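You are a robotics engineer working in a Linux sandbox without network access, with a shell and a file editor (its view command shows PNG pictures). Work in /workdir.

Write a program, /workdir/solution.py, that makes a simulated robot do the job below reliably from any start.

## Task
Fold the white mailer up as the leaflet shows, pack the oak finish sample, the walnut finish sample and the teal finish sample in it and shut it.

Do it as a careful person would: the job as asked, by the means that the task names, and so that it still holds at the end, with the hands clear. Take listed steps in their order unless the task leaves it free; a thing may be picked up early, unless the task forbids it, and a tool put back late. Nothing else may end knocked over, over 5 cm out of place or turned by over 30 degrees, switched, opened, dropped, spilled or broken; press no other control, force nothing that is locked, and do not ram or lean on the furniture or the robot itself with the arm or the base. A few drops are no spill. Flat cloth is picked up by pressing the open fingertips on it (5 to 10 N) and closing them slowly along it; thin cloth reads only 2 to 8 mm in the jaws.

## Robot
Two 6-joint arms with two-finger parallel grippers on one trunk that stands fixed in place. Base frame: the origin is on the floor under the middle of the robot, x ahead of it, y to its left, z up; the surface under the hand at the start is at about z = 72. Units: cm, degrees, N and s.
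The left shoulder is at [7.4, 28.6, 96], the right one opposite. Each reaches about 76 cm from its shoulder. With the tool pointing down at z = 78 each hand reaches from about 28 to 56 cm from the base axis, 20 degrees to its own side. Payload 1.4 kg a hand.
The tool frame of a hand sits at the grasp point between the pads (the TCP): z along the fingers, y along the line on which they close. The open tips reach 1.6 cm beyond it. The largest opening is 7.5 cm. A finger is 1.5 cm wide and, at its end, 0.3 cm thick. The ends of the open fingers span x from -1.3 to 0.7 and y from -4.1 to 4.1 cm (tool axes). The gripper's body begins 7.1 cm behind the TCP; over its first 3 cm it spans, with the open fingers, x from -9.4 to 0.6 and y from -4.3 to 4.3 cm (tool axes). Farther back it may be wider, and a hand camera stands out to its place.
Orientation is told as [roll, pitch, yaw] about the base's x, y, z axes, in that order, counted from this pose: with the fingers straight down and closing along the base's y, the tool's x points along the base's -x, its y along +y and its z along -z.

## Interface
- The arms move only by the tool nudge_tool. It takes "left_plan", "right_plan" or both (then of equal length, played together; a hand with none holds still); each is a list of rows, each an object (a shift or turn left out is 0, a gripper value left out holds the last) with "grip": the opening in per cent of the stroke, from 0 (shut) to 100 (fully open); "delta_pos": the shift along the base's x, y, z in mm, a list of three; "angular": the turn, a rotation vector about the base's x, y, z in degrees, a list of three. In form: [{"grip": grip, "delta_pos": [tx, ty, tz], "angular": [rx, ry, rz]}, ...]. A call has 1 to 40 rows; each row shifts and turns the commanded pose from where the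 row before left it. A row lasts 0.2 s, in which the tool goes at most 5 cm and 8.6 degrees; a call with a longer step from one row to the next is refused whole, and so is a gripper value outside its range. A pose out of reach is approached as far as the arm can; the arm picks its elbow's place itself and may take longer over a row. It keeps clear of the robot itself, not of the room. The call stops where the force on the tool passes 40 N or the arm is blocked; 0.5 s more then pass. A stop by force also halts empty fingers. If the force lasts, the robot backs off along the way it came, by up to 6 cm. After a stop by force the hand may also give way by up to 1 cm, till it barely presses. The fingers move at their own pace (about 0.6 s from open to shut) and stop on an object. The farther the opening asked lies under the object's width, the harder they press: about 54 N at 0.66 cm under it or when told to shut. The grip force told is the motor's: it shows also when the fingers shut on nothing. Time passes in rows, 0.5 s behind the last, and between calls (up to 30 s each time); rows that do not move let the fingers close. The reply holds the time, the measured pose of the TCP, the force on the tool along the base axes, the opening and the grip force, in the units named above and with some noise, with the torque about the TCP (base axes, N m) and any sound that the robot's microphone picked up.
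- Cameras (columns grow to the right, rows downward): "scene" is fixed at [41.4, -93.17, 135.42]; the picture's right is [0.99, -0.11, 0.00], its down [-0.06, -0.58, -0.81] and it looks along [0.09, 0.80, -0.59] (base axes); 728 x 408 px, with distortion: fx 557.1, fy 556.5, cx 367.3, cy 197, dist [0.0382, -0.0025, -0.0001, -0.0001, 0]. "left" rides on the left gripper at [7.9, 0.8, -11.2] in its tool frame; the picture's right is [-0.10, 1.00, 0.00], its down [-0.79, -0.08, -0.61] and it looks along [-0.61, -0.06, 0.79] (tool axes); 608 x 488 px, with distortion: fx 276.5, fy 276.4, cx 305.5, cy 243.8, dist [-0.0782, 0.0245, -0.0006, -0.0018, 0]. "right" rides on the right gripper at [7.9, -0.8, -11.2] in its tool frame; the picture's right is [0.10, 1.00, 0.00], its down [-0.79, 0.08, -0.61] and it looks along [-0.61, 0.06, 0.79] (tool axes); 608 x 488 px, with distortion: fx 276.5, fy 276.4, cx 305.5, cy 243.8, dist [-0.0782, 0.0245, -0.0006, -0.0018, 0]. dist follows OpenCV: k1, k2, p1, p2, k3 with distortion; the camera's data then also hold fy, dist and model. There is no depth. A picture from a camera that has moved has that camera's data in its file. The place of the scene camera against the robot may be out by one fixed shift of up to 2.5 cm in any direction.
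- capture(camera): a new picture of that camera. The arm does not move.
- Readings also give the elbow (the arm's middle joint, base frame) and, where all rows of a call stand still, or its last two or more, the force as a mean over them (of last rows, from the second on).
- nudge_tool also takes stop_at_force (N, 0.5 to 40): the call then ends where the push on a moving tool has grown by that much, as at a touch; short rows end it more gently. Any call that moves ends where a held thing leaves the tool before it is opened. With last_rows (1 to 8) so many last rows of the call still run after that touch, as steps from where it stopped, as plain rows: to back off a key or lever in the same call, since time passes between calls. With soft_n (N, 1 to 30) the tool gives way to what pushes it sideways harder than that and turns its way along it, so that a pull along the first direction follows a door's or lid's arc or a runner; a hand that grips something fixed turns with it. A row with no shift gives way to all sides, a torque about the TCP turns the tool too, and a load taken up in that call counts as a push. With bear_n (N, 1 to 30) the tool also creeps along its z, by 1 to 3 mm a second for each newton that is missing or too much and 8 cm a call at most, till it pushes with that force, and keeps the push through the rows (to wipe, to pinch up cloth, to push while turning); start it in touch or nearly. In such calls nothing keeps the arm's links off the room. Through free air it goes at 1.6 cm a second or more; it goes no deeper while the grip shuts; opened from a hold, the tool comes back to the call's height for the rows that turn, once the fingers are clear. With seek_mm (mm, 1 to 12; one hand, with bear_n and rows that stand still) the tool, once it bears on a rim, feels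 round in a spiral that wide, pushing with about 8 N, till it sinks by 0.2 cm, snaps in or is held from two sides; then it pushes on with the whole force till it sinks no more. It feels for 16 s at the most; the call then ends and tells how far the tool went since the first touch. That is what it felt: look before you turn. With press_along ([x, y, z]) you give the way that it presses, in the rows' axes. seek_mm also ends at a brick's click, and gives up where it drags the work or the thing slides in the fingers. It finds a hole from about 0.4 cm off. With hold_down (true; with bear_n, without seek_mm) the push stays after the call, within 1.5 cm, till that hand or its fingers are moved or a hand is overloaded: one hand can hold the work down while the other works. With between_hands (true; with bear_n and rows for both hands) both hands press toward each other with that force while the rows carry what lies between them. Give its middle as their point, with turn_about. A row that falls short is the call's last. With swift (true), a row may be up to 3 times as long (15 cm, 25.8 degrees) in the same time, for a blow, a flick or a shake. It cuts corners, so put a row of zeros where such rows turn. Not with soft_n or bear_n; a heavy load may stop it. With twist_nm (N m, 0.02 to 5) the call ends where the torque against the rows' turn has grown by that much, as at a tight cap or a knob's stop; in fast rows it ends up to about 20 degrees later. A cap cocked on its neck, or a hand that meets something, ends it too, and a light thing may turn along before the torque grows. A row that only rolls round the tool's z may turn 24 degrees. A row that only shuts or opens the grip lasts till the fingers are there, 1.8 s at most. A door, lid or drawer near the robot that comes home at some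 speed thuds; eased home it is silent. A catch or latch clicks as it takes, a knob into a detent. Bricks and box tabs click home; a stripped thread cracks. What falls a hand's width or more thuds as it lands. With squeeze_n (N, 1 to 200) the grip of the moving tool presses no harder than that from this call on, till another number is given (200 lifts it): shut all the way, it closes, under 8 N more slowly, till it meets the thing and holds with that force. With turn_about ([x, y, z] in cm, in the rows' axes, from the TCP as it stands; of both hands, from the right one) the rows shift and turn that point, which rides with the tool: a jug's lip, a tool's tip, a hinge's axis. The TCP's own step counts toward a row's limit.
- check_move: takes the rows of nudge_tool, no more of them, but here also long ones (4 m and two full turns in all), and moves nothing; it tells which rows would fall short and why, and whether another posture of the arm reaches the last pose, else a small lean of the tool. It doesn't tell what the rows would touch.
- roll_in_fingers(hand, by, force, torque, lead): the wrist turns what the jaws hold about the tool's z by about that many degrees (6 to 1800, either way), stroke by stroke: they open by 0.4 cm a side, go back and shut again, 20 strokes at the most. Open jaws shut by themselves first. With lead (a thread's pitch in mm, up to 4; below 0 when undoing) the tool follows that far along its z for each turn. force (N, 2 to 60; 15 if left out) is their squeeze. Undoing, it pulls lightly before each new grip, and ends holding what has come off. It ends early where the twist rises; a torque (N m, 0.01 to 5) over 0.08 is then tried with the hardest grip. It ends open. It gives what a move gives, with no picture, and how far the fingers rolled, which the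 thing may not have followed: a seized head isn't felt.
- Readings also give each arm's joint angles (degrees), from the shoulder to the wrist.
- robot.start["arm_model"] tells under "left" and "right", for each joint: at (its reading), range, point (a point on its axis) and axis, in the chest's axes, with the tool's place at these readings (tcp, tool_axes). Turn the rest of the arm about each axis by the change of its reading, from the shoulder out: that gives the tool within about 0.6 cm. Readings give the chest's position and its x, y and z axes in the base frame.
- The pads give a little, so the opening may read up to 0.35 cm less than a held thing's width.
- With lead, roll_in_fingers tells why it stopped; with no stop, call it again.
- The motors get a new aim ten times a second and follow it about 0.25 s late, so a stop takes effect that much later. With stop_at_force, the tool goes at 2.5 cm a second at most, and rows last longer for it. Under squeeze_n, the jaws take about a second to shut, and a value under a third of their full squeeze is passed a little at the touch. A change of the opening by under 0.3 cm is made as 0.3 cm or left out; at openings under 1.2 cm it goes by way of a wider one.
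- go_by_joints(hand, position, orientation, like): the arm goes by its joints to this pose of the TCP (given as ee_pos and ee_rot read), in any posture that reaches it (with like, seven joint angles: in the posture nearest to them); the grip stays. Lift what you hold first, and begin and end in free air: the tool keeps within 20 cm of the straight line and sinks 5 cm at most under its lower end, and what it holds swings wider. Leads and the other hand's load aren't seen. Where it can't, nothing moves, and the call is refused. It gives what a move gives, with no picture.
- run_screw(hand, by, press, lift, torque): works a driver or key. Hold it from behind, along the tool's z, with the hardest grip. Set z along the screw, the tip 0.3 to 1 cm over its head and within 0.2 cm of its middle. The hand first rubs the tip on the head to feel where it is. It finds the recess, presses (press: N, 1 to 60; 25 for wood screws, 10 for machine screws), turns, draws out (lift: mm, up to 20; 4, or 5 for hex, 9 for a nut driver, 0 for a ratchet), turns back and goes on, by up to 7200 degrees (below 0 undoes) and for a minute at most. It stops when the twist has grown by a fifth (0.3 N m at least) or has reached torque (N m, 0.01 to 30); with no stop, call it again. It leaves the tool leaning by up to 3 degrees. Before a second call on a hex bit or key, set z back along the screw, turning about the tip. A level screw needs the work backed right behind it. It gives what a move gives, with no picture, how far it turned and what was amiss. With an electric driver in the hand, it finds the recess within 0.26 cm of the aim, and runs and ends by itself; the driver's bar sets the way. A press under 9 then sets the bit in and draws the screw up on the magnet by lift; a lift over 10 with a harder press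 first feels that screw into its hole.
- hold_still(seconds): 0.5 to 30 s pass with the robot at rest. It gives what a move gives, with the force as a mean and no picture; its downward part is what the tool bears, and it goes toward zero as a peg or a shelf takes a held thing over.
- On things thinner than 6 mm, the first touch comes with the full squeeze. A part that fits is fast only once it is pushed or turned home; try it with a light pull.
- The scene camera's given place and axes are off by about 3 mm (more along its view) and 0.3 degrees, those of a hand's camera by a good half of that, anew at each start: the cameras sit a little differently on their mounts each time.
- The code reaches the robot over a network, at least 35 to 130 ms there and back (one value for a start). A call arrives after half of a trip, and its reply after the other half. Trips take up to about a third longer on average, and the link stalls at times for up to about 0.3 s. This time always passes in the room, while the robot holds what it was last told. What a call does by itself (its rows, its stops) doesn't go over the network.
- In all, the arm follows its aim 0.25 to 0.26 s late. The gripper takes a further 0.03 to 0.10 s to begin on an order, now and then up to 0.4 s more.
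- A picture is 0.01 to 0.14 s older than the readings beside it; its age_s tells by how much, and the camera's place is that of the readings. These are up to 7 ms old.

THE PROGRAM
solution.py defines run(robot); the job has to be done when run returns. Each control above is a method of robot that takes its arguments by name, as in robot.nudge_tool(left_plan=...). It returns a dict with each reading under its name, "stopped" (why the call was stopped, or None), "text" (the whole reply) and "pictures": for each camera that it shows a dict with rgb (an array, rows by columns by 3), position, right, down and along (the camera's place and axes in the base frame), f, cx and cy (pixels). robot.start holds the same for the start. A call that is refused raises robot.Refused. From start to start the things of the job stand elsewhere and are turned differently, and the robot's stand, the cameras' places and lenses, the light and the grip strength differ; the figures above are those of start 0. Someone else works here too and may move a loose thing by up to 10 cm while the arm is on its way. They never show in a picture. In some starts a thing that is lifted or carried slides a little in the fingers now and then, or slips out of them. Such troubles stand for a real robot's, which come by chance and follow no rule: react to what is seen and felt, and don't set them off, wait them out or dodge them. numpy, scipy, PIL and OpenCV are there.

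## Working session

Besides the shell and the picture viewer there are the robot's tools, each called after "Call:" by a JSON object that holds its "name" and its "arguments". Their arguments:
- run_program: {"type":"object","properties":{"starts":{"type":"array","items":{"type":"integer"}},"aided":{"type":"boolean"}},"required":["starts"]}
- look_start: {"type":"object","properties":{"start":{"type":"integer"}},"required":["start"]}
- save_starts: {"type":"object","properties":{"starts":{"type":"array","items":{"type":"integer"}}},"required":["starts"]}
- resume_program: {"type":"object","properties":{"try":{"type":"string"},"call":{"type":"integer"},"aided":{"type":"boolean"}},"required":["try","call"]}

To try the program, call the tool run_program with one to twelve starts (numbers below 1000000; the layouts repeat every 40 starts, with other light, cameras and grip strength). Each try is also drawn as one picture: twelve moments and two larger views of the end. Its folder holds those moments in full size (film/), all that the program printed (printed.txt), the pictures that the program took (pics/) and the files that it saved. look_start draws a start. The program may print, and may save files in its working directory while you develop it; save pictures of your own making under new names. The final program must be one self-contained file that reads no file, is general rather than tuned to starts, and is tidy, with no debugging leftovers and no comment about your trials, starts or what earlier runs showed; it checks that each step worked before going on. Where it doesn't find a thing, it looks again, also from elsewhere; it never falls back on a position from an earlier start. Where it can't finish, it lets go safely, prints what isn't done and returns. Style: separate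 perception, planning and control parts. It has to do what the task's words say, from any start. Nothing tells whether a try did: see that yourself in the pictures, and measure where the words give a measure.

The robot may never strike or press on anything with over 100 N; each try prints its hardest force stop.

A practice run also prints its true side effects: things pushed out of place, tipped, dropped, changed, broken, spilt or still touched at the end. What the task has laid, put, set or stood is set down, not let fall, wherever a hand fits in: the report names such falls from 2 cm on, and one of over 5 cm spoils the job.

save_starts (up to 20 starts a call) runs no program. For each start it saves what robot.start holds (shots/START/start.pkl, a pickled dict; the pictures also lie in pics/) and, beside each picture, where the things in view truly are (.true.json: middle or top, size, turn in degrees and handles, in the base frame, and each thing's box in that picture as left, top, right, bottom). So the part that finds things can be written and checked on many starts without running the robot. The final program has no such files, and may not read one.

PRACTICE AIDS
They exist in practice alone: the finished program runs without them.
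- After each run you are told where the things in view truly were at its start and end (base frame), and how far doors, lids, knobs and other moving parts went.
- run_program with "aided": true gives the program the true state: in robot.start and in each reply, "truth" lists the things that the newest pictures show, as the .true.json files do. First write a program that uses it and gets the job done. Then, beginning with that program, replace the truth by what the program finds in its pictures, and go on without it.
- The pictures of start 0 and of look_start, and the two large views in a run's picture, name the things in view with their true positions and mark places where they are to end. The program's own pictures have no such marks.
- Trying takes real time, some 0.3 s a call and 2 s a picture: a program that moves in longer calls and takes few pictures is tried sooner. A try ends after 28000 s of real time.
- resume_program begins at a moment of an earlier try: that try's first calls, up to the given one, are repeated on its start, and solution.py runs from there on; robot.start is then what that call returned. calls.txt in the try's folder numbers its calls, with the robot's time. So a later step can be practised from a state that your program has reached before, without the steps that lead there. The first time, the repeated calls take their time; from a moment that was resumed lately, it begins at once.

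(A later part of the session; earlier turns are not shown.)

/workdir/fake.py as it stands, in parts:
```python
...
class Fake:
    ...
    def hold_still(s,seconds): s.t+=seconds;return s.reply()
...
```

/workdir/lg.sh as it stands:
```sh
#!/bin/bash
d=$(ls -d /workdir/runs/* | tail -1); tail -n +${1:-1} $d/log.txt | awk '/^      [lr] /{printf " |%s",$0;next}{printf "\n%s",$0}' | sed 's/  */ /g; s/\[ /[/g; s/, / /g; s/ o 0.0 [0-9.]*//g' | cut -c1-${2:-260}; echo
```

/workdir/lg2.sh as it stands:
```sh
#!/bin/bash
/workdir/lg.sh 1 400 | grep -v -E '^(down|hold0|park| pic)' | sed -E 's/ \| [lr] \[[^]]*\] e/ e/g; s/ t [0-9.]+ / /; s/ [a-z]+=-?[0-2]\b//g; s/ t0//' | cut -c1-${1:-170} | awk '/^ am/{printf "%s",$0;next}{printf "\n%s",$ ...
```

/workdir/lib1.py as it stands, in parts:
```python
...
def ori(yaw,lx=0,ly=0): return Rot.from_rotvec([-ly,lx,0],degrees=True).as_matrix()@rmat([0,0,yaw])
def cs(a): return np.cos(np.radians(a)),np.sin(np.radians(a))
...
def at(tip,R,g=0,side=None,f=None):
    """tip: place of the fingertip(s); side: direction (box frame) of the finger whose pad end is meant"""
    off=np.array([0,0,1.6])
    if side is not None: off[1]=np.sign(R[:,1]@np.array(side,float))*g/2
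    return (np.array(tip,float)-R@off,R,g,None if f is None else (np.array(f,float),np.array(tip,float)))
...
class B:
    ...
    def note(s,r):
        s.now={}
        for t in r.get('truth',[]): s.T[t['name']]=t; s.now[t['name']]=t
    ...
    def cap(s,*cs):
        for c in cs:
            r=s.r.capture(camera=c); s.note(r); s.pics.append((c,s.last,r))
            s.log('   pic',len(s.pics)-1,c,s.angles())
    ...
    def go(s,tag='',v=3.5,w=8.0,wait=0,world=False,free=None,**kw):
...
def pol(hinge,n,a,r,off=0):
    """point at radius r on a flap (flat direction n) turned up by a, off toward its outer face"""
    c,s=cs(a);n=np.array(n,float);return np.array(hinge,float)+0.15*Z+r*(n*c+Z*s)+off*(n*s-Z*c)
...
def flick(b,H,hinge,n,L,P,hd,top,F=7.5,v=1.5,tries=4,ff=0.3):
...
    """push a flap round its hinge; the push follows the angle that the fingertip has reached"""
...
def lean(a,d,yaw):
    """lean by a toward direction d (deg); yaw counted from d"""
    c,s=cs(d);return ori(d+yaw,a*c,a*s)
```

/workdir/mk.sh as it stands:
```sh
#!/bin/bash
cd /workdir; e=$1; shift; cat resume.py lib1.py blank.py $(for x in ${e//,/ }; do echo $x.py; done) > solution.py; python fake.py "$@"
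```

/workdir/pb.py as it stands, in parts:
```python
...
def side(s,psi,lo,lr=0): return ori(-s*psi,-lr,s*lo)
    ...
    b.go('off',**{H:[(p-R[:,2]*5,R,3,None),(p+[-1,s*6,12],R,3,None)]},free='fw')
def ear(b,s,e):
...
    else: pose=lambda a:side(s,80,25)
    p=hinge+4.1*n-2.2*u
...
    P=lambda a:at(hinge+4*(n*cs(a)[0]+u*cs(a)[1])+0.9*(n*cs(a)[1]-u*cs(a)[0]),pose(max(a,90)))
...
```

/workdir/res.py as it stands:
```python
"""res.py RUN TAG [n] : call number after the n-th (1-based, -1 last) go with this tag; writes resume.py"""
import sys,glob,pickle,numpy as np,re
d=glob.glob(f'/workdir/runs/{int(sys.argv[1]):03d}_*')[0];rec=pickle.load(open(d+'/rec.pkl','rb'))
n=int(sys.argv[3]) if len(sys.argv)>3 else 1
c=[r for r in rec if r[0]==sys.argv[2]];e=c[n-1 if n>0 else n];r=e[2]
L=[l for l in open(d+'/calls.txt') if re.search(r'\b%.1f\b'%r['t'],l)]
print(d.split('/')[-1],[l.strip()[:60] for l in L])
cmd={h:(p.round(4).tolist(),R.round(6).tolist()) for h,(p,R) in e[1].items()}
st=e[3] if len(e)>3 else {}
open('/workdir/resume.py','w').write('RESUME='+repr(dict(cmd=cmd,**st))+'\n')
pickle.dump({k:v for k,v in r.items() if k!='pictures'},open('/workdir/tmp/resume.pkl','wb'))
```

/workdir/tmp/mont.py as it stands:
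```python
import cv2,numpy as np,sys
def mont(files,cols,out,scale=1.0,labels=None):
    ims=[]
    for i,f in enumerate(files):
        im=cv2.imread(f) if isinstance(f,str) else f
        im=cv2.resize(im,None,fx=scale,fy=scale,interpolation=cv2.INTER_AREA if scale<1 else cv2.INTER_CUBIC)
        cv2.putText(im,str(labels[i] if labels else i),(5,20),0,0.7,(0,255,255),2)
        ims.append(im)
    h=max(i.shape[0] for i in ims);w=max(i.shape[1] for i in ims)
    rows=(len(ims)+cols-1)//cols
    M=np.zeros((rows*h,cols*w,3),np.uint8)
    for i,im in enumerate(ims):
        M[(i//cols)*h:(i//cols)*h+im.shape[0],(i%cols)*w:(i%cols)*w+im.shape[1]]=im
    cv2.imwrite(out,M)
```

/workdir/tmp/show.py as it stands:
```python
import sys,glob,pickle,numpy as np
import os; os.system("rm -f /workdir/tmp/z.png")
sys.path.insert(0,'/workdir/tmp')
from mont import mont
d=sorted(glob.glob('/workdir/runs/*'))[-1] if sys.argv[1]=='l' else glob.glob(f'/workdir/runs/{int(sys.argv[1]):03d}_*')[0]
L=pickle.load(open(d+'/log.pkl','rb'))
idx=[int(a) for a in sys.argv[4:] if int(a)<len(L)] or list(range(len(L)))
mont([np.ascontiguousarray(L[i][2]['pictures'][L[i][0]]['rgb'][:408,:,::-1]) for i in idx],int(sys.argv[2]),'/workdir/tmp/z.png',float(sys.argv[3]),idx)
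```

```bash
cd /workdir && python - <<'E'
s=open('e8.py').read()
open('pb.py','w').write(s[:s.index('def ear(')])
E
cat >> pb.py <<'E'
def ear(b,s,e):
    H='L' if s>0 else 'R';k='lr'[s<0]+('be' if e>0 else 'fe');w=b.A['bw' if e>0 else 'fw'];n=s*Y
    z=1.5 if e>0 else 3.0;c,sn=cs(w)
    hinge=np.array([e*(5.65+z*c/sn),s*9.49,z]);u=-e*X*sn+Z*c
    if e>0: pose=lambda a:lean(57,s*np.interp(a,[0,45,90,140],[85,92,112,128]),-s*90)
    else: pose=lambda a:side(s,80,25)
    p=hinge+4.1*n-2.2*u
    b.go('e0',**{H:[at(p+7*n+[0,0,9],pose(0)),at(p+5*n+[0,0,1],pose(0)),at(p,pose(0))]},free='row lbe rbe' if e>0 else '')
    a=swing(b,H,hinge,n,0,150,4.0,pose,1.6,3.0,k,u=u,off=0.8,step=20,free=k)
    b.note(b.r.hold_still(seconds=4));b.A[k]=78
    P=lambda a:at(hinge+4*(n*cs(a)[0]+u*cs(a)[1])+0.9*(n*cs(a)[1]-u*cs(a)[0]),pose(max(a,90)))
    b.go('e1',**{H:[P(a) for a in (125,100,75,60)]},v=2.5,free=k)
    b.go('e2',**{H:at([0,s*18,7 if e>0 else 10],pose(90))},free=k)
E
sed -i "s/def swing(b,H,hinge,n,a0,a1,r,pose,F0,Fmax,tag='sw',u=Z,step=14,off=0.4,v=1.5):/def swing(b,H,hinge,n,a0,a1,r,pose,F0,Fmax,tag='sw',u=Z,step=14,off=0.4,v=1.5,free=None):/; s/b.go(tag,\*\*{H:at(p,pose(t),f=F\*(u\*cm-n\*sm))},v=v)/b.go(tag,**{H:at(p,pose(t),f=F*(u*cm-n*sm)*(not b.fake))},v=v,free=free)/" lib1.py
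cat > e9.py <<'E'
def main(b):
    b.A=dict(fw=90,bw=92 if b.fake else 77)
    ear(b,-1,1);b.cap('scene','right');ear(b,-1,-1);b.cap('scene','right')
E
./mk.sh pb,e9 21 -v
```

```text
   e0 ik0.0 arms 20.0 root f1 plat 8.4 x13 low 2.7 rail card 2.4 r.f2 rwt r[15 77 53 38 34 14] lim24
   rbe ik0.0 arms 19.1 f1 f1 plat 21.6 cam low 2.6 rail card 1.0 r.f2 row r[16 67 75 20 35 21] lim32
   rbe ik0.0 arms 18.3 f1 f1 plat 19.8 cam low 2.6 rail card 1.0 r.f2 row r[16 63 86  9 36 27] lim34
   rbe ik0.0 arms 17.2 f1 f1 plat 17.0 cam low 2.5 rail card 1.0 r.f2 row r[ 18  58  99 -10  40  40] lim36
   rbe ik0.0 arms 15.9 f1 f1 plat 14.4 cam low 2.5 rail card 1.0 r.f2 row r[ 21  55 110 -28  47  53] lim42
   rbe ik0.0 arms 14.1 root cam plat 12.8 cam low 2.5 rail card 0.9 r.f2 base r[ 24  54 116 -39  55  63] lim49
   rbe ik0.0 arms 11.4 root cam plat 12.1 cam low 2.5 rail card 1.0 r.f2 base r[ 27  54 119 -45  63  70] lim43
   rbe ik0.0 arms 8.9 root cam plat 12.0 cam low 2.5 rail card 0.9 r.rail rfe r[ 30  55 119 -48  70  77] lim40
   rbe ik0.0 arms 8.5 root cam plat 12.5 cam low 2.5 rail card 0.8 r.rail rlw r[ 31  55 118 -47  71  77] lim41
   e1 ik0.0 arms 10.8 root cam plat 11.9 cam low 2.5 rail card 0.9 r.f2 row r[ 19  55 113 -32  50  56] lim41
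   e2 ik0.0 arms 17.8 root f1 plat 11.9 cam low 4.4 rail card 2.8 r.f2 row r[ 12  39 125 -23  45  49] lim43
   e0 ik0.0 arms 8.1 root root plat 12.0 cam low 8.7 rail card 0.8 r.f2 rfe r[ 39  35 112  18  70 -40] lim42
   rfe ik0.0 arms 8.1 root root plat 16.6 rail low 9.2 cam card 2.3 r.f1 fw r[ 37  39 105  22  70 -43] lim66
   rfe ik0.0 arms 7.6 root root plat 19.3 rail low 9.2 cam card 1.8 r.m5 tuck r[ 36  41 100  24  70 -43] lim64
!! rfe ik0.0 arms 6.7 root root plat 20.3 rail low 9.2 cam card 0.4 r.m5 tuck r[ 36  43  96  26  70 -43] lim62
!! rfe ik0.0 arms 5.5 root root plat 21.0 rail low 9.2 cam card 0.0 r.m5 tuck r[ 37  46  92  28  70 -42] lim60
!! rfe ik0.0 arms 4.2 root root plat 21.2 rail low 9.2 cam card 0.0 r.l4 tuck r[ 38  47  88  29  70 -41] lim59
!! rfe ik0.0 arms 2.8 root root plat 21.0 rail low 9.2 cam card 0.0 r.l4 tuck r[ 40  49  86  29  71 -39] lim59
!! rfe ik0.0 arms 1.6 root root plat 20.3 rail low 9.2 cam card 0.0 r.l4 tuck r[ 42  49  85  29  71 -38] lim59
!! rfe ik0.0 arms 1.1 root root plat 19.8 rail low 9.2 cam card 0.0 r.l4 tuck r[ 42  49  86  29  71 -37] lim59
!! e1 ik0.0 arms 2.5 root root plat 20.3 rail low 9.2 cam card 0.0 r.l4 tuck r[ 36  43  96  26  70 -43] lim58
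   e2 ik0.0 arms 9.0 root root plat 21.3 rail low 11.6 cam card 0.9 r.rail rlw r[ 28  35  92  42  68 -52] lim46
time 34
```

```bash
cd /workdir && for P in "80,32,12" "75,35,10" "70,35,15" "90,33,15"; do sed -i -E "s/else: pose=lambda a:side\(s,[0-9,]+\)/else: pose=lambda a:side(s,$P)/" pb.py; echo $P; ./mk.sh pb,e9 21 -v | tail -12 | awk 'NR==1||NR==5||NR==9||NR==11'; done
```

```text
80,32,12
   e0 ik0.0 arms 9.4 root root plat 11.1 cam low 6.7 cam card 1.5 r.f2 rfe r[ 40  28 129  -8  73 -37] lim39
   rfe ik0.0 arms 6.9 root root plat 18.9 rail low 6.7 cam card 1.8 r.f2 rbe r[ 38  38 112   1  72 -39] lim63
!! rfe ik0.0 arms 2.4 root root plat 17.6 rail low 6.7 cam card 0.2 r.f1 fw r[ 44  40 106   2  75 -34] lim69
   e2 ik0.0 arms 10.3 root root plat 19.1 rail low 9.0 cam card 3.6 r.f2 rbe r[ 27  25 112  17  67 -49] lim60
75,35,10
   e0 ik0.0 arms 10.1 root root plat 11.0 cam low 6.2 cam card 1.2 r.f2 rfe r[ 38  29 129  -8  68 -34] lim41
   rfe ik0.0 arms 7.6 root root plat 18.9 cam low 6.2 cam card 1.6 r.f2 rbe r[ 36  38 111   1  67 -35] lim64
!! rfe ik0.0 arms 3.1 root root plat 17.7 cam low 6.2 cam card 0.2 r.f1 fw r[ 42  41 106   2  70 -30] lim68
   e2 ik0.0 arms 11.1 root root plat 19.2 cam low 8.5 cam card 3.0 r.rail rlw r[ 25  26 110  18  63 -46] lim61
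70,35,15
   e0 ik0.0 arms 10.1 root rail plat 10.3 cam low 5.6 cam card 1.3 r.f2 rfe r[ 39  28 133 -15  72 -28] lim36
   rfe ik0.0 arms 7.6 root rail plat 17.1 cam low 5.6 cam card 1.6 r.f2 rbe r[ 37  37 115  -6  71 -30] lim60
!! rfe ik0.0 arms 3.2 root rail plat 15.9 cam low 5.6 cam card 0.0 r.f1 fw r[ 43  40 111  -5  74 -24] lim64
   e2 ik0.0 arms 11.2 root root plat 17.4 cam low 8.0 cam card 3.5 r.rail rlw r[ 26  24 115  11  65 -39] lim56
90,33,15
   e0 ik0.0 arms 9.7 root root plat 11.0 cam low 6.3 cam card 1.8 r.f2 rfe r[ 42  27 134 -15  75 -46] lim34
   rfe ik0.0 arms 7.1 root root plat 17.3 m4 low 6.3 cam card 1.7 r.f1 fw r[ 39  36 117  -6  74 -48] lim58
!! rfe ik0.0 arms 2.7 root root plat 16.4 m4 low 6.3 cam card 0.0 r.f1 fw r[ 45  39 112  -5  77 -43] lim63
   e2 ik0.0 arms 10.5 root root plat 18.5 rail low 8.7 cam card 3.7 r.f2 rbe r[ 28  22 118  10  68 -58] lim54
```

```bash
cd /workdir && sed -i -E "s/else: pose=lambda a:side\(s,[0-9,]+\)/else: pose=lambda a:side(s,75,37,np.interp(a,[60,140],[10,3]))/" pb.py; ./mk.sh pb,e9 21 -v | tail -12
```

```text
   e0 ik0.0 arms 10.6 root root plat 10.9 cam low 5.6 cam card 1.3 r.f2 rfe r[ 37  29 130 -10  66 -34] lim40
   rfe ik0.0 arms 10.5 root root plat 14.6 cam low 5.6 cam card 2.3 r.f1 row r[ 34  32 123  -6  65 -36] lim48
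   rfe ik0.0 arms 10.0 root root plat 17.3 cam low 5.6 cam card 2.3 r.f1 row r[ 34  34 120  -4  65 -36] lim55
   rfe ik0.0 arms 9.2 root root plat 18.3 cam low 5.6 cam card 2.3 r.f1 row r[ 34  36 116  -2  65 -36] lim59
   rfe ik0.0 arms 8.0 root root plat 19.3 cam low 5.7 cam card 1.5 r.f2 rbe r[ 34  39 110   2  64 -36] lim62
   rfe ik0.0 arms 6.7 root root plat 19.9 cam low 5.8 cam card 1.3 r.rail lid r[ 35  41 106   5  64 -35] lim62
   rfe ik0.0 arms 5.3 root root plat 20.0 cam low 5.8 cam card 0.8 r.m5 tuck r[ 37  43 102   8  63 -34] lim61
!! rfe ik0.0 arms 4.1 root root plat 19.6 cam low 5.9 cam card 0.0 r.m5 tuck r[ 38  44 100  10  63 -32] lim61
!! rfe ik0.0 arms 3.6 root root plat 19.1 cam low 5.9 cam card 0.0 r.m5 tuck r[ 39  44 100   9  63 -31] lim61
!! e1 ik0.0 arms 5.0 root root plat 18.8 cam low 5.7 cam card 0.4 r.m5 tuck r[ 33  37 113   2  63 -37] lim61
   e2 ik0.0 arms 11.6 root root plat 19.7 cam low 8.1 cam card 2.5 r.rail rlw r[ 24  28 108  21  59 -47] lim57
time 34
```

Call:
{"name": "resume_program", "arguments": {"try": "039_start21", "call": 88, "aided": true}}

```text
start 21: the program ran to its end; ended at 218 s after 29 calls; force stops 0; side effects: sample mailer front is still touched; picture: runs/040_start21/film.png
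truly, at the start (base frame, cm): white mailer middle [40.7, 5.3, 72.1], turned -67.0 degrees; oak finish sample middle [36.9, -24.5, 74.2], turned -94.0 degrees; white mailer inside top [41.0, 5.5, 72.3], turned -67.0 degrees; walnut finish sample middle [45.8, -25.0, 74.2], turned -94.0 degrees; teal finish sample middle [54.8, -25.6, 74.2], turned -94.0 degrees; white mailer front wall middle [32.5, 1.8, 72.1], turned to 0.0 degrees (shut 90.0, open 0.0); white mailer left front ear middle [27.9, 12.9, 72.1], turned to -0.0 degrees (shut 90.0, open 0.0); sample board middle [45.8, -25.0, 72.7], turned -94.0 degrees; white mailer right front ear middle [37.3, -9.2, 72.1], turned to -0.0 degrees (shut 90.0, open 0.0); white mailer left outer wall middle [35.5, 17.3, 72.1], turned to -0.0 degrees (shut 90.0, open 0.0); white mailer right inner wall middle [48.6, -13.3, 72.1], turned to 0.0 degrees (shut 90.0, open 0.0); white mailer left wall top middle [34.1, 20.6, 72.1], turned to 0.0 degrees (shut 90.0, open 0.0); white mailer right wall top middle [47.2, -10.0, 72.1], turned to 0.0 degrees (shut 90.0, open 0.0); white mailer right outer wall middle [45.8, -6.7, 72.1], turned to -0.0 degrees (shut 90.0, open 0.0); white mailer left inner wall middle [32.7, 23.9, 72.1], turned to 0.0 degrees (shut 90.0, open 0.0); white mailer back wall middle [48.9, 8.8, 72.1], turned to -0.0 degrees (shut 90.0, open 0.0)
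truly, at the end (base frame, cm): white mailer middle [41.9, 11.4, 72.2], turned -86.0 degrees; oak finish sample middle [36.9, -24.5, 74.2], turned -94.0 degrees; white mailer inside top [42.3, 11.4, 72.3], turned -86.0 degrees; teal finish sample middle [54.8, -25.6, 74.2], turned -94.0 degrees; white mailer front wall middle [36.1, 11.0, 75.4], turned to 86.7 degrees (shut 90.0, open 0.0); white mailer left front ear middle [35.2, 22.9, 75.3], turned to -1.0 degrees (shut 90.0, open 0.0); white mailer right inner wall middle [43.3, -8.8, 72.3], turned to 0.0 degrees (shut 90.0, open 0.0); white mailer left outer wall middle [41.0, 24.4, 72.2], turned to 0.0 degrees (shut 90.0, open 0.0); white mailer right wall top middle [43.1, -5.3, 72.2], turned to -0.0 degrees (shut 90.0, open 0.0); white mailer right front ear middle [39.3, 1.1, 75.4], turned to 78.2 degrees (shut 90.0, open 0.0); white mailer right outer wall middle [42.8, -1.7, 72.2], turned to 0.7 degrees (shut 90.0, open 0.0); white mailer right back ear middle [48.0, 0.9, 75.9], turned to 57.7 degrees (shut 90.0, open 0.0); white mailer left wall top middle [40.8, 28.0, 72.2], turned to -0.0 degrees (shut 90.0, open 0.0); white mailer back wall middle [49.2, 11.9, 75.0], turned to 60.7 degrees (shut 90.0, open 0.0); white mailer left back ear middle [48.3, 23.8, 74.8], turned to -0.8 degrees (shut 90.0, open 0.0); white mailer right lid wing middle [54.2, 1.1, 82.6], turned to 0.1 degrees (shut 90.0, open 0.0)
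truly, parts that move: white mailer front wall turns from 90 (shut) to 0 (open) degrees: 0 at the start, 0 to 87.3 on the way, 86.7 at the end; white mailer left front ear turns from 90 (shut) to 0 (open) degrees: -0 at the start, -1 to -0 on the way, -1 at the end; white mailer right front ear turns from 90 (shut) to 0 (open) degrees: -0 at the start, -1 to 136 on the way, 78.2 at the end; white mailer left outer wall turns from 90 (shut) to 0 (open) degrees: -0 at the start, -0 to -0 on the way, 0 at the end; white mailer right inner wall turns from 90 (shut) to 0 (open) degrees: 0 at the start, 0 to 0 on the way, 0 at the end; white mailer left wall top turns from 90 (shut) to 0 (open) degrees: 0 at the start, 0 to 0 on the way, -0 at the end; white mailer right wall top turns from 90 (shut) to 0 (open) degrees: 0 at the start, 0 to 0 on the way, -0 at the end; white mailer right outer wall turns from 90 (shut) to 0 (open) degrees: -0 at the start, -0 to 1.2 on the way, 0.7 at the end
```

```bash
cd /workdir && ./lg2.sh 200
```

```text
e0 M[0. 0. 0.2] -88 bw=75 fw=87 e [0.1 0.1 0.2] F [-2.5 0.1 0.8]
rbe M[0. 0. 0.2] -88 bw=75 fw=87 rbe=18 e [-0.5 0. -0.3] F [2.8 0.2 -2.9] am 26 rm 4.1 F 1.1
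rbe M[0. 0. 0.2] -88 bw=75 fw=87 rbe=35 e [-0.1 -0.2 -0.3] F [2.3 0.3 -1.3] am 44 rm 4.2 F 1.2
rbe M[0. 0. 0.2] -88 bw=75 fw=87 rbe=53 e [-0.3 -0. -0.3] F [2.3 -0.8 -2.8] am 65 rm 4.1 F 1.1
rbe M[0. 0. 0.2] -88 bw=74 fw=87 rbe=66 e [-0.2 -0.1 -0.5] F [1.7 -1.5 -0.8] am 84 rm 3.9 F 1.3
rbe M[0. 0. 0.2] -88 bw=73 fw=87 rbe=81 e [-0.4 -0.1 -0.4] F [0.5 -1.0 -1.6] am 101 rm 4.2 F 1.5
rbe M[0. 0. 0.2] -88 bw=68 fw=87 rbe=93 e [-0.5 0. -0.3] F [0.3 -0.8 -1.9] am 118 rm 4.2 F 1.8
rbe M[0.1 -0. 0.2] -87 bw=62 fw=87 rbe=100 e [-0.5 -0. -0.1] F [-0.4 -2.1 0.7] am 133 rm 4.0 F 2.2
rbe M[0.3 0.2 0.2] -86 bw=60 fw=86 rbe=100 e [-0.3 -0.2 -0.2] F [-1.6 -2.3 0.9] am 145 rm 3.7 F 2.6
rbe M[0.3 0.2 0.2] -86 bw=60 fw=86 rbe=100 e [-0.2 -0.2 -0.2] F [-1.8 -1.2 -0.9] am 146 rm 3.7 F 2.8
rbe M[0.3 0.2 0.2] -86 bw=60 fw=86 rbe=100 e [-0.1 -0.3 -0.2] F [-2.4 -2.9 0.5] am 147 rm 3.7 F 3.0
e1 M[0.3 0.2 0.2] -86 bw=61 fw=86 rbe=58 e [-0.1 0.1 0.1] F [0.7 0.1 -1.2]
e2 M[0.3 0.2 0.2] -86 bw=61 fw=86 rbe=58 e [-0. 0.2 -0.3] F [1.6 0.5 -0.7]
e0 M[0.3 0.2 0.2] -86 bw=61 fw=87 rbe=58 e [-0.4 -0.3 0.2] F [-0.9 -0.4 0.9]
rfe M[0.3 0.2 0.2] -86 bw=61 fw=87 rbe=58 rfe=17 e [0.4 0.2 0.5] F [-2.3 0.7 -0.2] am 27 rm 4.0 F 1.0
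rfe M[0.3 0.2 0.2] -86 bw=61 fw=87 rbe=58 rfe=38 e [-0. 0.3 0.5] F [-1.9 -0.6 1.0] am 50 rm 3.9 F 0.8
rfe M[0.3 0.2 0.2] -86 bw=61 fw=87 rbe=58 rfe=57 e [-0.2 0.1 0.3] F [-2.5 -1.5 1.2] am 70 rm 4.0 F 0.8
rfe M[0.3 0.2 0.2] -86 bw=61 fw=87 rbe=58 rfe=74 e [-0.3 -0. 0.3] F [-1.6 -1.2 0.2] am 89 rm 3.9 F 0.8
rfe M[0.3 0.2 0.2] -86 bw=61 fw=87 rbe=58 rfe=94 e [-0.3 -0.2 0.3] F [-2.1 -2.7 1.8] am 109 rm 3.9 F 0.9
rfe M[0.3 0.2 0.2] -86 bw=61 fw=87 rbe=58 rfe=117 e [-0.3 -0. 0.2] F [-2.3 -1.8 1.1] am 131 rm 4.0 F 0.7
rfe M[0.3 0.2 0.2] -86 bw=61 fw=87 rbe=58 rfe=136 e [-0. -0.2 0.2] F [1.7 -0.5 -0.1] am 149 rm 4.1 F 0.8
e1 M[0.3 0.2 0.2] -86 bw=61 fw=87 rbe=58 rfe=78 e [-0.5 0. -0.2] F [2.1 1.3 -1.6]
e2 M[0.3 0.2 0.2] -86 bw=61 fw=87 rbe=58 rfe=78 e [-0.6 -0.3 -0.5] F [-1.9 0.2 -1.3]
```

```bash
cd /workdir && python res.py 40 e2 2 && cat >> pb.py <<'E'
def holder(s,lo):
    p=np.array([-5.65,s*5,3.55]);P=side(s,90,lo)
    return lambda f=np.zeros(3),N=12:at(p,P,0,f=f-N*Z)
def sideflap(b,s,hd):
    H='L' if s>0 else 'R';n=s*Y;HG=[0,s*9.83,0];k='lr'[s<0];fl=' '.join(k+x for x in ('ow','wt','iw','be','fe'))
    FP=ori(s*12,-5,s*11)
    b.go('s0',**{H:at([0,s*24.9,8],FP,7.5,n)},free='')
    if not flick(b,H,HG,n,13.61,FP,hd,44,F=6): raise Abort
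    P=lambda lo,lr=0:ori(0,-lr,s*lo)
    b.go('out',**{H:[at([0,s*25,11],P(15),7.5,n),at([0,s*27,3],P(35)),at([0,s*25.5,1.2],P(42)),at([0,s*21,1.2],P(42))]},v=2.5)
    up=lambda a:at(pol(HG,n,a,np.interp(a,[8,60],[11.2,10.8]),0.4),P(np.interp(a,[8,50,90],[42,48,30]),np.interp(a,[30,90],[0,20])))
    b.go('up',**{H:[up(a) for a in np.arange(10,51,10)]},v=2.5,free=fl)
    b.go('up',**{H:[up(a) for a in np.arange(60,91,10)]},v=2.5,free=fl)
    b.cap('scene','left' if s>0 else 'right')
    C=np.array([0,s*9.5,6.65])
    def over(t,r,g,F):
        c,sn=cs(t);return at(C+r*(Z*c-n*sn)+0.4*(n*c+Z*sn),P(np.interp(t,[0,80],[30,0]),22),g,-n,f=F*(-n*c-Z*sn))
    for t,r,g,F in ((20,4.3,3,2),(45,4.3,5,3),(70,4.3,6.5,3),(95,4.3,6.5,3)):
        b.go('roll',**{H:over(t,r,g,F)},v=1.5,free=fl)
    b.cap('scene','left' if s>0 else 'right')
    for yi,z,g,F in ((5.6,5,5.5,3),(6.5,3.6,4.2,2),(7.8,2.6,2.6,1)):
        b.go('vee',**{H:at([0,s*yi,z],P(0,22),g,-n,f=-F*Z)},v=1.0,free=fl)
    b.cap('scene','left' if s>0 else 'right')
    b.go('pinch',**{H:at([0,s*9.5,2.4],P(0,22),0)},v=1.0,wait=4,squeeze_n=20,free=fl)
    b.cap('scene','left' if s>0 else 'right')
    b.go('open',**{H:at([0,s*9.5,2.4],P(0,22),3)},v=1.0,wait=3,free=fl)
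    b.cap('scene','left' if s>0 else 'right')
E
cat > e9.py <<'E'
def main(b):
    b.A=dict(fw=90,bw=85,rbe=80,rfe=80)
    sideflap(b,-1,holder(1,25))
E
./mk.sh pb,e9 21 -v
```

```text
040_start21 ['115 217.9 s nudge_tool']
   s0 ik0.0 arms 16.6 root root plat 15.7 cam low 13.1 cam card 3.8 r.f1 rlw r[21 39 88 44 81 32] lim44
   over ik0.0 arms 17.0 root root plat 15.9 cam low 8.5 root  r[22 47 92 32 81 32] lim48
   down ik0.0 arms 17.3 root f1 plat 15.7 cam low 7.2 root  r[22 49 93 30 81 32] lim57
   push ik0.0 arms 14.5 rail f1 plat 14.6 rail low 6.8 root  l[ 20  28 128  20  67 -67] lim47 r[25 50 91 28 76 35] lim59
   rise ik0.0 arms 10.7 rail f1 plat 15.7 cam low 7.6 root  r[29 43 80 45 78 40] lim43
   ease ik0.0 arms 11.9 rail f1 plat 14.5 rail low 8.5 root  l[ 19  28 128  20  69 -67] lim47 r[27 42 79 50 83 38] lim38
   out ik0.0 arms 15.7 rail f1 plat 16.5 cam low 4.8 rail  r[11 53 96 23 49 12] lim33
   up ik0.0 arms 18.4 root f1 plat 15.3 cam low 5.2 rail card 5.8 r.f1 rlw r[ 15  40 105  13  46  22] lim43
   up ik0.0 arms 11.4 rail f1 plat 13.2 x13 low 12.5 rail card 3.5 r.f1 rlw r[ 32  30 106  11  75  35] lim50
   roll ik0.0 arms 8.8 rail f1 plat 12.7 x13 low 15.4 root card 2.0 r.root tuck r[ 36  32 102  14  83  36] lim73
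   roll ik0.0 arms 6.9 root f1 plat 12.2 cam low 14.8 root card 1.7 r.root tuck r[40 37 94 24 92 37] lim64
   roll ik0.0 arms 5.2 root f1 plat 11.5 cam low 14.2 root card 1.6 r.root tuck r[ 43  43  85  34 101  39] lim54
   roll ik0.0 arms 4.3 root f1 plat 10.8 cam low 12.4 root card 1.5 r.root rlw r[ 45  48  81  38 105  40] lim50
   vee ik0.0 arms 4.0 m5 m5 plat 10.4 cam low 10.9 root card 1.4 r.root rlw r[ 45  49  82  35 105  40] lim52
   vee ik0.0 arms 4.0 m5 m5 plat 10.4 cam low 9.9 root card 1.2 r.root rlw r[ 44  50  83  32 105  40] lim54
   vee ik0.0 arms 4.3 m5 m5 plat 10.6 cam low 9.3 root card 0.9 r.root rlw r[ 44  50  84  29 104  40] lim59
   pinch ik0.0 arms 4.8 m5 m5 plat 10.8 cam low 9.5 root card 0.8 r.root rlw r[ 44  50  85  28 104  39] lim60
   open ik0.0 arms 4.8 m5 m5 plat 10.8 cam low 9.5 root card 0.8 r.root rlw r[ 44  50  85  28 104  39] lim60
time 26
```

Call:
{"name": "resume_program", "arguments": {"try": "040_start21", "call": 115, "aided": true}}

```text
start 21: the program ran to its end; ended at 258 s after 28 calls; force stops 0; side effects: sample mailer front is still touched; picture: runs/041_start21/film.png
truly, at the start (base frame, cm): white mailer middle [40.7, 5.3, 72.1], turned -67.0 degrees; oak finish sample middle [36.9, -24.5, 74.2], turned -94.0 degrees; white mailer inside top [41.0, 5.5, 72.3], turned -67.0 degrees; walnut finish sample middle [45.8, -25.0, 74.2], turned -94.0 degrees; teal finish sample middle [54.8, -25.6, 74.2], turned -94.0 degrees; white mailer front wall middle [32.5, 1.8, 72.1], turned to 0.0 degrees (shut 90.0, open 0.0); white mailer left front ear middle [27.9, 12.9, 72.1], turned to -0.0 degrees (shut 90.0, open 0.0); sample board middle [45.8, -25.0, 72.7], turned -94.0 degrees; white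 mailer right front ear middle [37.3, -9.2, 72.1], turned to -0.0 degrees (shut 90.0, open 0.0); white mailer left outer wall middle [35.5, 17.3, 72.1], turned to -0.0 degrees (shut 90.0, open 0.0); white mailer right inner wall middle [48.6, -13.3, 72.1], turned to 0.0 degrees (shut 90.0, open 0.0); white mailer left wall top middle [34.1, 20.6, 72.1], turned to 0.0 degrees (shut 90.0, open 0.0); white mailer right wall top middle [47.2, -10.0, 72.1], turned to 0.0 degrees (shut 90.0, open 0.0); white mailer right outer wall middle [45.8, -6.7, 72.1], turned to -0.0 degrees (shut 90.0, open 0.0); white mailer left inner wall middle [32.7, 23.9, 72.1], turned to 0.0 degrees (shut 90.0, open 0.0); white mailer back wall middle [48.9, 8.8, 72.1], turned to -0.0 degrees (shut 90.0, open 0.0)
truly, at the end (base frame, cm): white mailer middle [41.9, 11.3, 72.2], turned -86.0 degrees; oak finish sample middle [36.9, -24.5, 74.2], turned -94.0 degrees; white mailer inside top [42.3, 11.3, 72.3], turned -86.0 degrees; walnut finish sample middle [45.8, -25.0, 74.2], turned -94.0 degrees; teal finish sample middle [54.8, -25.6, 74.2], turned -94.0 degrees; white mailer right inner wall middle [43.2, -8.4, 74.8], turned to 0.3 degrees (shut 90.0, open 0.0); white mailer front wall middle [36.1, 10.9, 75.4], turned to 86.8 degrees (shut 90.0, open 0.0); white mailer left front ear middle [35.3, 22.9, 75.3], turned to -1.0 degrees (shut 90.0, open 0.0); white mailer right wall top middle [43.0, -5.2, 73.3], turned to 14.6 degrees (shut 90.0, open 0.0); white mailer left outer wall middle [41.1, 24.4, 72.2], turned to 0.0 degrees (shut 90.0, open 0.0); white mailer right outer wall middle [42.8, -1.7, 72.7], turned to 9.2 degrees (shut 90.0, open 0.0); white mailer right front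 ear middle [39.2, 1.1, 75.4], turned to 78.2 degrees (shut 90.0, open 0.0); white mailer right back ear middle [47.8, 0.8, 75.9], turned to 57.6 degrees (shut 90.0, open 0.0); white mailer left wall top middle [40.8, 28.0, 72.2], turned to -0.0 degrees (shut 90.0, open 0.0); white mailer back wall middle [49.0, 11.8, 75.1], turned to 63.3 degrees (shut 90.0, open 0.0); white mailer left back ear middle [48.2, 23.7, 74.9], turned to -0.8 degrees (shut 90.0, open 0.0)
truly, parts that move: white mailer front wall turns from 90 (shut) to 0 (open) degrees: 0 at the start, 0 to 87.3 on the way, 86.8 at the end; white mailer left front ear turns from 90 (shut) to 0 (open) degrees: -0 at the start, -1 to -0 on the way, -1 at the end; white mailer right front ear turns from 90 (shut) to 0 (open) degrees: -0 at the start, -1 to 136 on the way, 78.2 at the end; white mailer left outer wall turns from 90 (shut) to 0 (open) degrees: -0 at the start, -0 to -0 on the way, 0 at the end; white mailer right inner wall turns from 90 (shut) to 0 (open) degrees: 0 at the start, -0.8 to 14.9 on the way, 0.3 at the end; white mailer left wall top turns from 90 (shut) to 0 (open) degrees: 0 at the start, 0 to 0 on the way, -0 at the end; white mailer right wall top turns from 90 (shut) to 0 (open) degrees: 0 at the start, 0 to 38.8 on the way, 14.6 at the end; white mailer right outer wall turns from 90 (shut) to 0 (open) degrees: -0 at the start, -0 to 30.7 on the way, 9.2 at the end
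```

```bash
cd /workdir && ./lg2.sh 220; python tmp/show.py l 2 0.8
```

```text
s0 M[0.3 0.2 0.2] -86 bw=61 fw=87 rbe=58 rfe=78 e [-0.4 0.1 -0. ] F [-1.8 -0.1 -0.2] o 7.51 0.0
over M[0.3 0.2 0.2] -86 bw=61 fw=87 rbe=58 rfe=78 e [-0.2 0.1 0.2] F [-0.8 0.0 -0.5] o 7.51 0.1
push M[0.3 0.2 0.2] -86 bw=61 fw=87 rbe=58 rfe=78 e [-0.3 0.5 -0.1] F [-1.0 3.8 13.5] o 0.27 24.5 e [-0.3 0.7 0.2] F [-0.5 -5.5 3.9] o 7.51 0.0
rise M[0.3 0.2 0.2] -86 bw=61 fw=87 rbe=58 rfe=78 riw=15 row=15 rwt=39 e [-0.5 1.5 -0.8] F [-0.1 -1.5 0.5] o 7.51 0.1
RES 0 -1.59
ease M[0.3 0.2 0.2] -86 bw=61 fw=87 rbe=58 rfe=78 rwt=13 e [-0.3 0.6 -0.1] F [-1.9 1.7 14.6] o 0.27 24.9 e [-0.3 -0.3 0.2] F [-1.7 -2.0 -0.9] o 7.51 0.1
back M[0.3 0.1 0.2] -86 bw=61 fw=87 rbe=58 rfe=78 rwt=13 e [-0.3 0. 0.3] F [-0.3 0.3 1.2] o 7.51 0.0
over M[0.3 0.1 0.2] -86 bw=61 fw=87 rbe=58 rfe=78 rwt=13 e [-0.2 -0.1 0.3] F [-0.4 -0.5 0.6] o 7.51 0.0
push M[0.3 0.1 0.2] -86 bw=61 fw=87 rbe=58 rfe=78 rwt=17 e [-0.3 0.5 -0.1] F [-0.9 3.3 13.7] o 0.27 24.4 e [-0. 1.8 0.4] F [-1.4 -2.5 3.2] o 7.51 0.1
rise M[0.3 0.1 0.2] -86 bw=61 fw=87 rbe=58 rfe=78 riw=7 row=30 rwt=28 e [-0.3 2.1 -0.8] F [0.0 -1.4 -1.7] o 7.51 0.0
RES 1 -2.06
ease M[0.3 0.1 0.2] -86 bw=62 fw=87 rbe=58 rfe=78 row=8 rwt=15 e [-0.3 0.6 -0.1] F [-3.0 2.1 14.1] o 0.27 24.7 e [-0.1 -0.4 0.1] F [1.9 0.5 -0.2] o 7.51 0.1
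back M[0.3 0.1 0.2] -86 bw=62 fw=87 rbe=58 rfe=78 row=8 rwt=15 e [0.1 0.1 0.2] F [-1.0 -0.9 1.1] o 7.51 0.1
over M[0.3 0.1 0.2] -86 bw=62 fw=87 rbe=58 rfe=78 row=8 rwt=15 e [-0.1 -0.1 0.1] F [0.9 1.3 0.7] o 7.51 0.0
push M[0.3 0.1 0.2] -86 bw=62 fw=87 rbe=58 rfe=78 row=7 rwt=16 e [-0.3 0.5 -0.1] F [-2.8 4.1 16.2] o 0.27 25.0 e [-0.1 2.3 0.4] F [-1.5 -1.7 1.7] o 7.51 0.1
rise M[0.3 0.1 0.2] -86 bw=62 fw=87 rbe=58 rfe=78 riw=6 row=30 rwt=28 e [-0.3 2.1 -0.9] F [0.1 0.1 -1.1] o 7.51 0.1
RES 2 -2.17
ease M[0.3 0.1 0.2] -86 bw=63 fw=87 rbe=58 rfe=78 row=9 rwt=15 e [-0.3 0.6 -0.1] F [-1.6 1.8 14.1] o 0.27 24.8 e [-0. -0.6 0.2] F [0.3 -0.4 0.3] o 7.51 0.1
back M[0.3 0.1 0.2] -86 bw=63 fw=87 rbe=58 rfe=78 row=9 rwt=15 e [-0.2 -0. 0.2] F [1.3 0.6 -0.1] o 7.51 0.0
over M[0.3 0.1 0.2] -86 bw=63 fw=87 rbe=58 rfe=78 row=9 rwt=15 e [-0.4 0.1 0.1] F [-1.4 -0.4 1.1] o 7.51 0.0
push M[0.3 0.1 0.2] -86 bw=63 fw=87 rbe=58 rfe=78 row=7 rwt=14 e [-0.3 0.5 -0.1] F [-1.8 2.2 14.2] o 0.27 24.6 e [-0.1 2.1 0.5] F [-1.1 -1.2 1.4] o 7.51 0.1
rise M[0.3 0.1 0.2] -86 bw=63 fw=87 rbe=58 rfe=78 riw=7 row=31 rwt=28 e [-0.3 2.3 -0.6] F [-0.6 -0.4 -1.3] o 7.51 0.1
RES 3 -2.03
ease M[0.3 0.1 0.2] -86 bw=63 fw=87 rbe=58 rfe=78 row=9 rwt=15 e [-0.3 0.6 -0.1] F [-1.6 1.6 14.6] o 0.27 24.9 e [-0.1 -0.4 0.2] F [0.7 1.3 0.1] o 7.51 0.0
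back M[0.3 0.1 0.2] -86 bw=63 fw=87 rbe=58 rfe=78 row=9 rwt=15 e [-0.1 -0. 0.2] F [-1.8 -0.4 0.2] o 7.51 0.2
```

View /workdir/tmp/z.png

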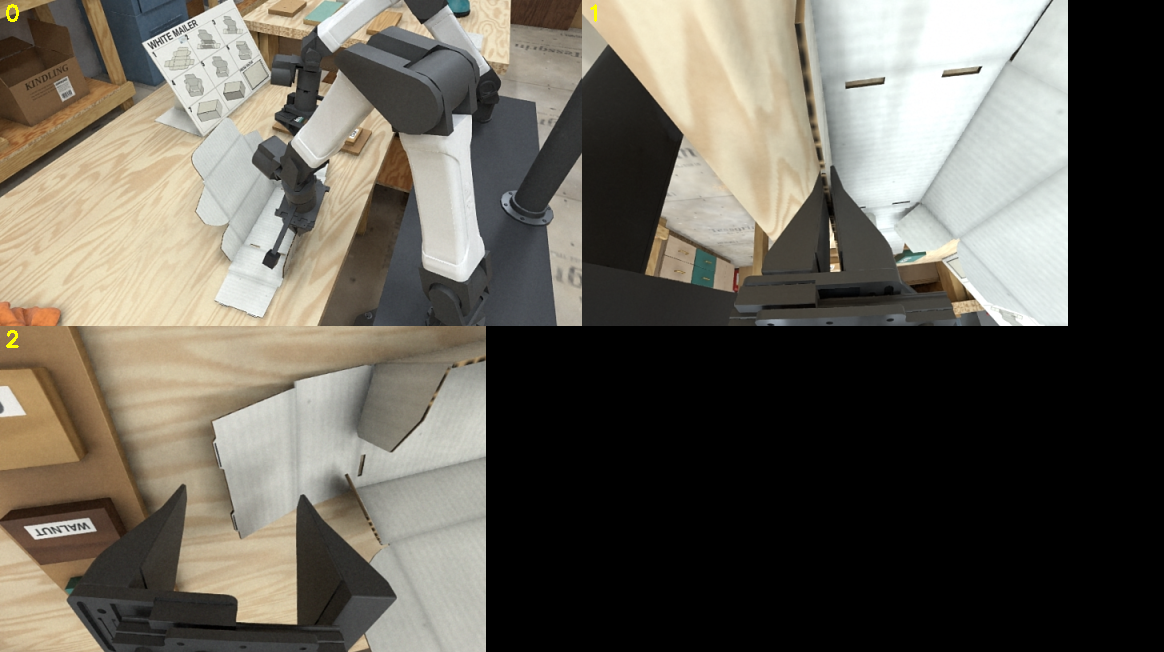

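```bash
cd /workdir && python res.py 41 back 4 && python - <<'E'
s=open('pb.py').read()
s=s.replace("""    b.go('s0',**{H:at([0,s*24.9,8],FP,7.5,n)},free='')
    if not flick(b,H,HG,n,13.61,FP,hd,44,F=6): raise Abort
""","""    if not skip:
        b.go('s0',**{H:at([0,s*24.9,8],FP,7.5,n)},free='')
        flick(b,H,HG,n,13.61,FP,hd,44,F=6,tries=1)
""").replace("def sideflap(b,s,hd):","def sideflap(b,s,hd,skip=False):")
open('pb.py','w').write(s)
E
sed -i 's/holder(1,25))/holder(1,25),True)/' e9.py; ./mk.sh pb,e9 21
```

```text
041_start21 ['140 257.5 s nudge_tool']
time 15
```

Call:
{"name": "resume_program", "arguments": {"try": "041_start21", "call": 140, "aided": true}}

```text
start 21: the program ran to its end; ended at 276 s after 22 calls; force stops 0; side effects: sample mailer front is still touched; sample mailer right side is still touched; sample mailer right inner is still touched; picture: runs/042_start21/film.png
truly, at the start (base frame, cm): white mailer middle [40.7, 5.3, 72.1], turned -67.0 degrees; oak finish sample middle [36.9, -24.5, 74.2], turned -94.0 degrees; white mailer inside top [41.0, 5.5, 72.3], turned -67.0 degrees; walnut finish sample middle [45.8, -25.0, 74.2], turned -94.0 degrees; teal finish sample middle [54.8, -25.6, 74.2], turned -94.0 degrees; white mailer front wall middle [32.5, 1.8, 72.1], turned to 0.0 degrees (shut 90.0, open 0.0); white mailer left front ear middle [27.9, 12.9, 72.1], turned to -0.0 degrees (shut 90.0, open 0.0); sample board middle [45.8, -25.0, 72.7], turned -94.0 degrees; white mailer right front ear middle [37.3, -9.2, 72.1], turned to -0.0 degrees (shut 90.0, open 0.0); white mailer left outer wall middle [35.5, 17.3, 72.1], turned to -0.0 degrees (shut 90.0, open 0.0); white mailer right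 inner wall middle [48.6, -13.3, 72.1], turned to 0.0 degrees (shut 90.0, open 0.0); white mailer left wall top middle [34.1, 20.6, 72.1], turned to 0.0 degrees (shut 90.0, open 0.0); white mailer right wall top middle [47.2, -10.0, 72.1], turned to 0.0 degrees (shut 90.0, open 0.0); white mailer right outer wall middle [45.8, -6.7, 72.1], turned to -0.0 degrees (shut 90.0, open 0.0); white mailer left inner wall middle [32.7, 23.9, 72.1], turned to 0.0 degrees (shut 90.0, open 0.0); white mailer back wall middle [48.9, 8.8, 72.1], turned to -0.0 degrees (shut 90.0, open 0.0)
truly, at the end (base frame, cm): white mailer middle [41.9, 11.3, 72.1], turned -86.0 degrees; oak finish sample middle [36.9, -24.5, 74.2], turned -94.0 degrees; white mailer inside top [42.3, 11.3, 72.3], turned -86.0 degrees; teal finish sample middle [54.8, -25.6, 74.2], turned -94.0 degrees; white mailer right inner wall middle [42.4, 3.8, 76.8], turned to 108.4 degrees (shut 90.0, open 0.0); white mailer right wall top middle [42.6, 1.6, 79.0], turned to 32.5 degrees (shut 90.0, open 0.0); white mailer right outer wall middle [42.6, 1.4, 75.4], turned to 89.1 degrees (shut 90.0, open 0.0); white mailer right front ear middle [39.2, 1.6, 75.4], turned to 89.4 degrees (shut 90.0, open 0.0); white mailer right back ear middle [47.3, 2.1, 76.1], turned to 89.0 degrees (shut 90.0, open 0.0); white mailer front wall middle [36.1, 10.9, 75.4], turned to 86.7 degrees (shut 90.0, open 0.0); white mailer left front ear middle [35.3, 22.9, 75.3], turned to -1.0 degrees (shut 90.0, open 0.0); white mailer left outer wall middle [41.1, 24.4, 72.2], turned to 0.0 degrees (shut 90.0, open 0.0); white mailer back wall middle [49.0, 11.7, 75.1], turned to 63.7 degrees (shut 90.0, open 0.0); white mailer right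 lid wing middle [53.6, 0.9, 82.9], turned to 0.1 degrees (shut 90.0, open 0.0); white mailer left wall top middle [40.9, 27.9, 72.2], turned to -0.0 degrees (shut 90.0, open 0.0); white mailer left back ear middle [48.2, 23.7, 74.9], turned to -0.8 degrees (shut 90.0, open 0.0)
truly, parts that move: white mailer front wall turns from 90 (shut) to 0 (open) degrees: 0 at the start, 0 to 86.9 on the way, 86.7 at the end; white mailer left front ear turns from 90 (shut) to 0 (open) degrees: -0 at the start, -1 to -0 on the way, -1 at the end; white mailer right front ear turns from 90 (shut) to 0 (open) degrees: -0 at the start, -0 to 90 on the way, 89.4 at the end; white mailer left outer wall turns from 90 (shut) to 0 (open) degrees: -0 at the start, -0 to -0 on the way, 0 at the end; white mailer right inner wall turns from 90 (shut) to 0 (open) degrees: 0 at the start, -0.8 to 109 on the way, 108.4 at the end; white mailer left wall top turns from 90 (shut) to 0 (open) degrees: 0 at the start, 0 to 0 on the way, -0 at the end; white mailer right wall top turns from 90 (shut) to 0 (open) degrees: 0 at the start, 0 to 58.2 on the way, 32.5 at the end; white mailer right outer wall turns from 90 (shut) to 0 (open) degrees: -0 at the start, -0 to 90.4 on the way, 89.1 at the end
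```

```bash
cd /workdir && ./lg2.sh 220; python tmp/show.py l 3 0.75 1 3 5 7 9 8
```

```text
out M[0.3 0.1 0.2] -86 bw=63 fw=87 rbe=58 rfe=78 row=9 rwt=15 e [-0.1 -0.3 -0.2] F [-0.4 0.5 0.1]
up M[0.3 0.1 0.2] -86 bw=63 fw=87 rbe=58 rfe=78 riw=5 row=30 rwt=25 e [-0.3 -0.6 -0.5] F [1.7 -0.8 -2.4]
up M[0.3 0.1 0.2] -86 bw=63 fw=87 rbe=78 rfe=87 riw=7 row=68 rwt=30 e [-0.3 -0.8 -0.6] F [-1.2 -1.5 -0.2]
roll M[0.3 0.1 0.2] -86 bw=63 fw=87 rbe=87 rfe=89 riw=6 row=86 rwt=26 e [-0.4 0.5 0.3] F [-1.1 -0.8 0.4] o 3.01 0.1
roll M[0.3 0.1 0.1] -86 bw=63 fw=87 rbe=93 rfe=90 riw=12 row=90 rwt=38 e [-0.3 0.6 0.2] F [-1.4 -1.3 2.1] o 5.02 0.0
roll M[0.3 0.1 0.1] -86 bw=63 fw=87 rbe=96 rfe=90 riw=19 row=90 rwt=58 e [-0.4 0.6 0.1] F [-1.7 -1.5 4.0] o 6.5 0.1
roll M[0.3 0.1 0.1] -86 bw=63 fw=87 rbe=94 rfe=89 riw=50 row=89 rwt=57 e [-0.3 -0. 0.2] F [-0.7 -2.4 3.5] o 6.48 0.0
vee M[0.3 0.1 0.1] -86 bw=63 fw=87 rbe=88 rfe=89 riw=79 row=88 rwt=49 e [-0.2 0.4 0.6] F [-1.4 -1.5 4.2] o 5.51 0.3
vee M[0.3 0.1 0.1] -86 bw=63 fw=87 rbe=88 rfe=89 riw=87 row=88 rwt=45 e [0.2 1.3 1.3] F [-0.3 0.1 4.2] o 4.23 0.7
vee M[0.3 0.1 0.1] -86 bw=63 fw=87 rbe=89 rfe=89 riw=108 row=89 rwt=36 e [0.2 1.4 2.1] F [-2.3 -0.5 9.9] o 2.81 28.3
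pinch M[0.3 0.1 0.1] -86 bw=64 fw=87 rbe=89 rfe=89 riw=109 row=89 rwt=34 e [0.2 1.8 2.4] F [-2.3 -1.7 8.5] o 2.84 19.2
open M[0.3 0.1 0.1] -86 bw=64 fw=87 rbe=89 rfe=89 riw=108 row=89 rwt=33 e [0.6 2. 2.1] F [-1.1 2.9 7.0] o 3.35 16.2
```

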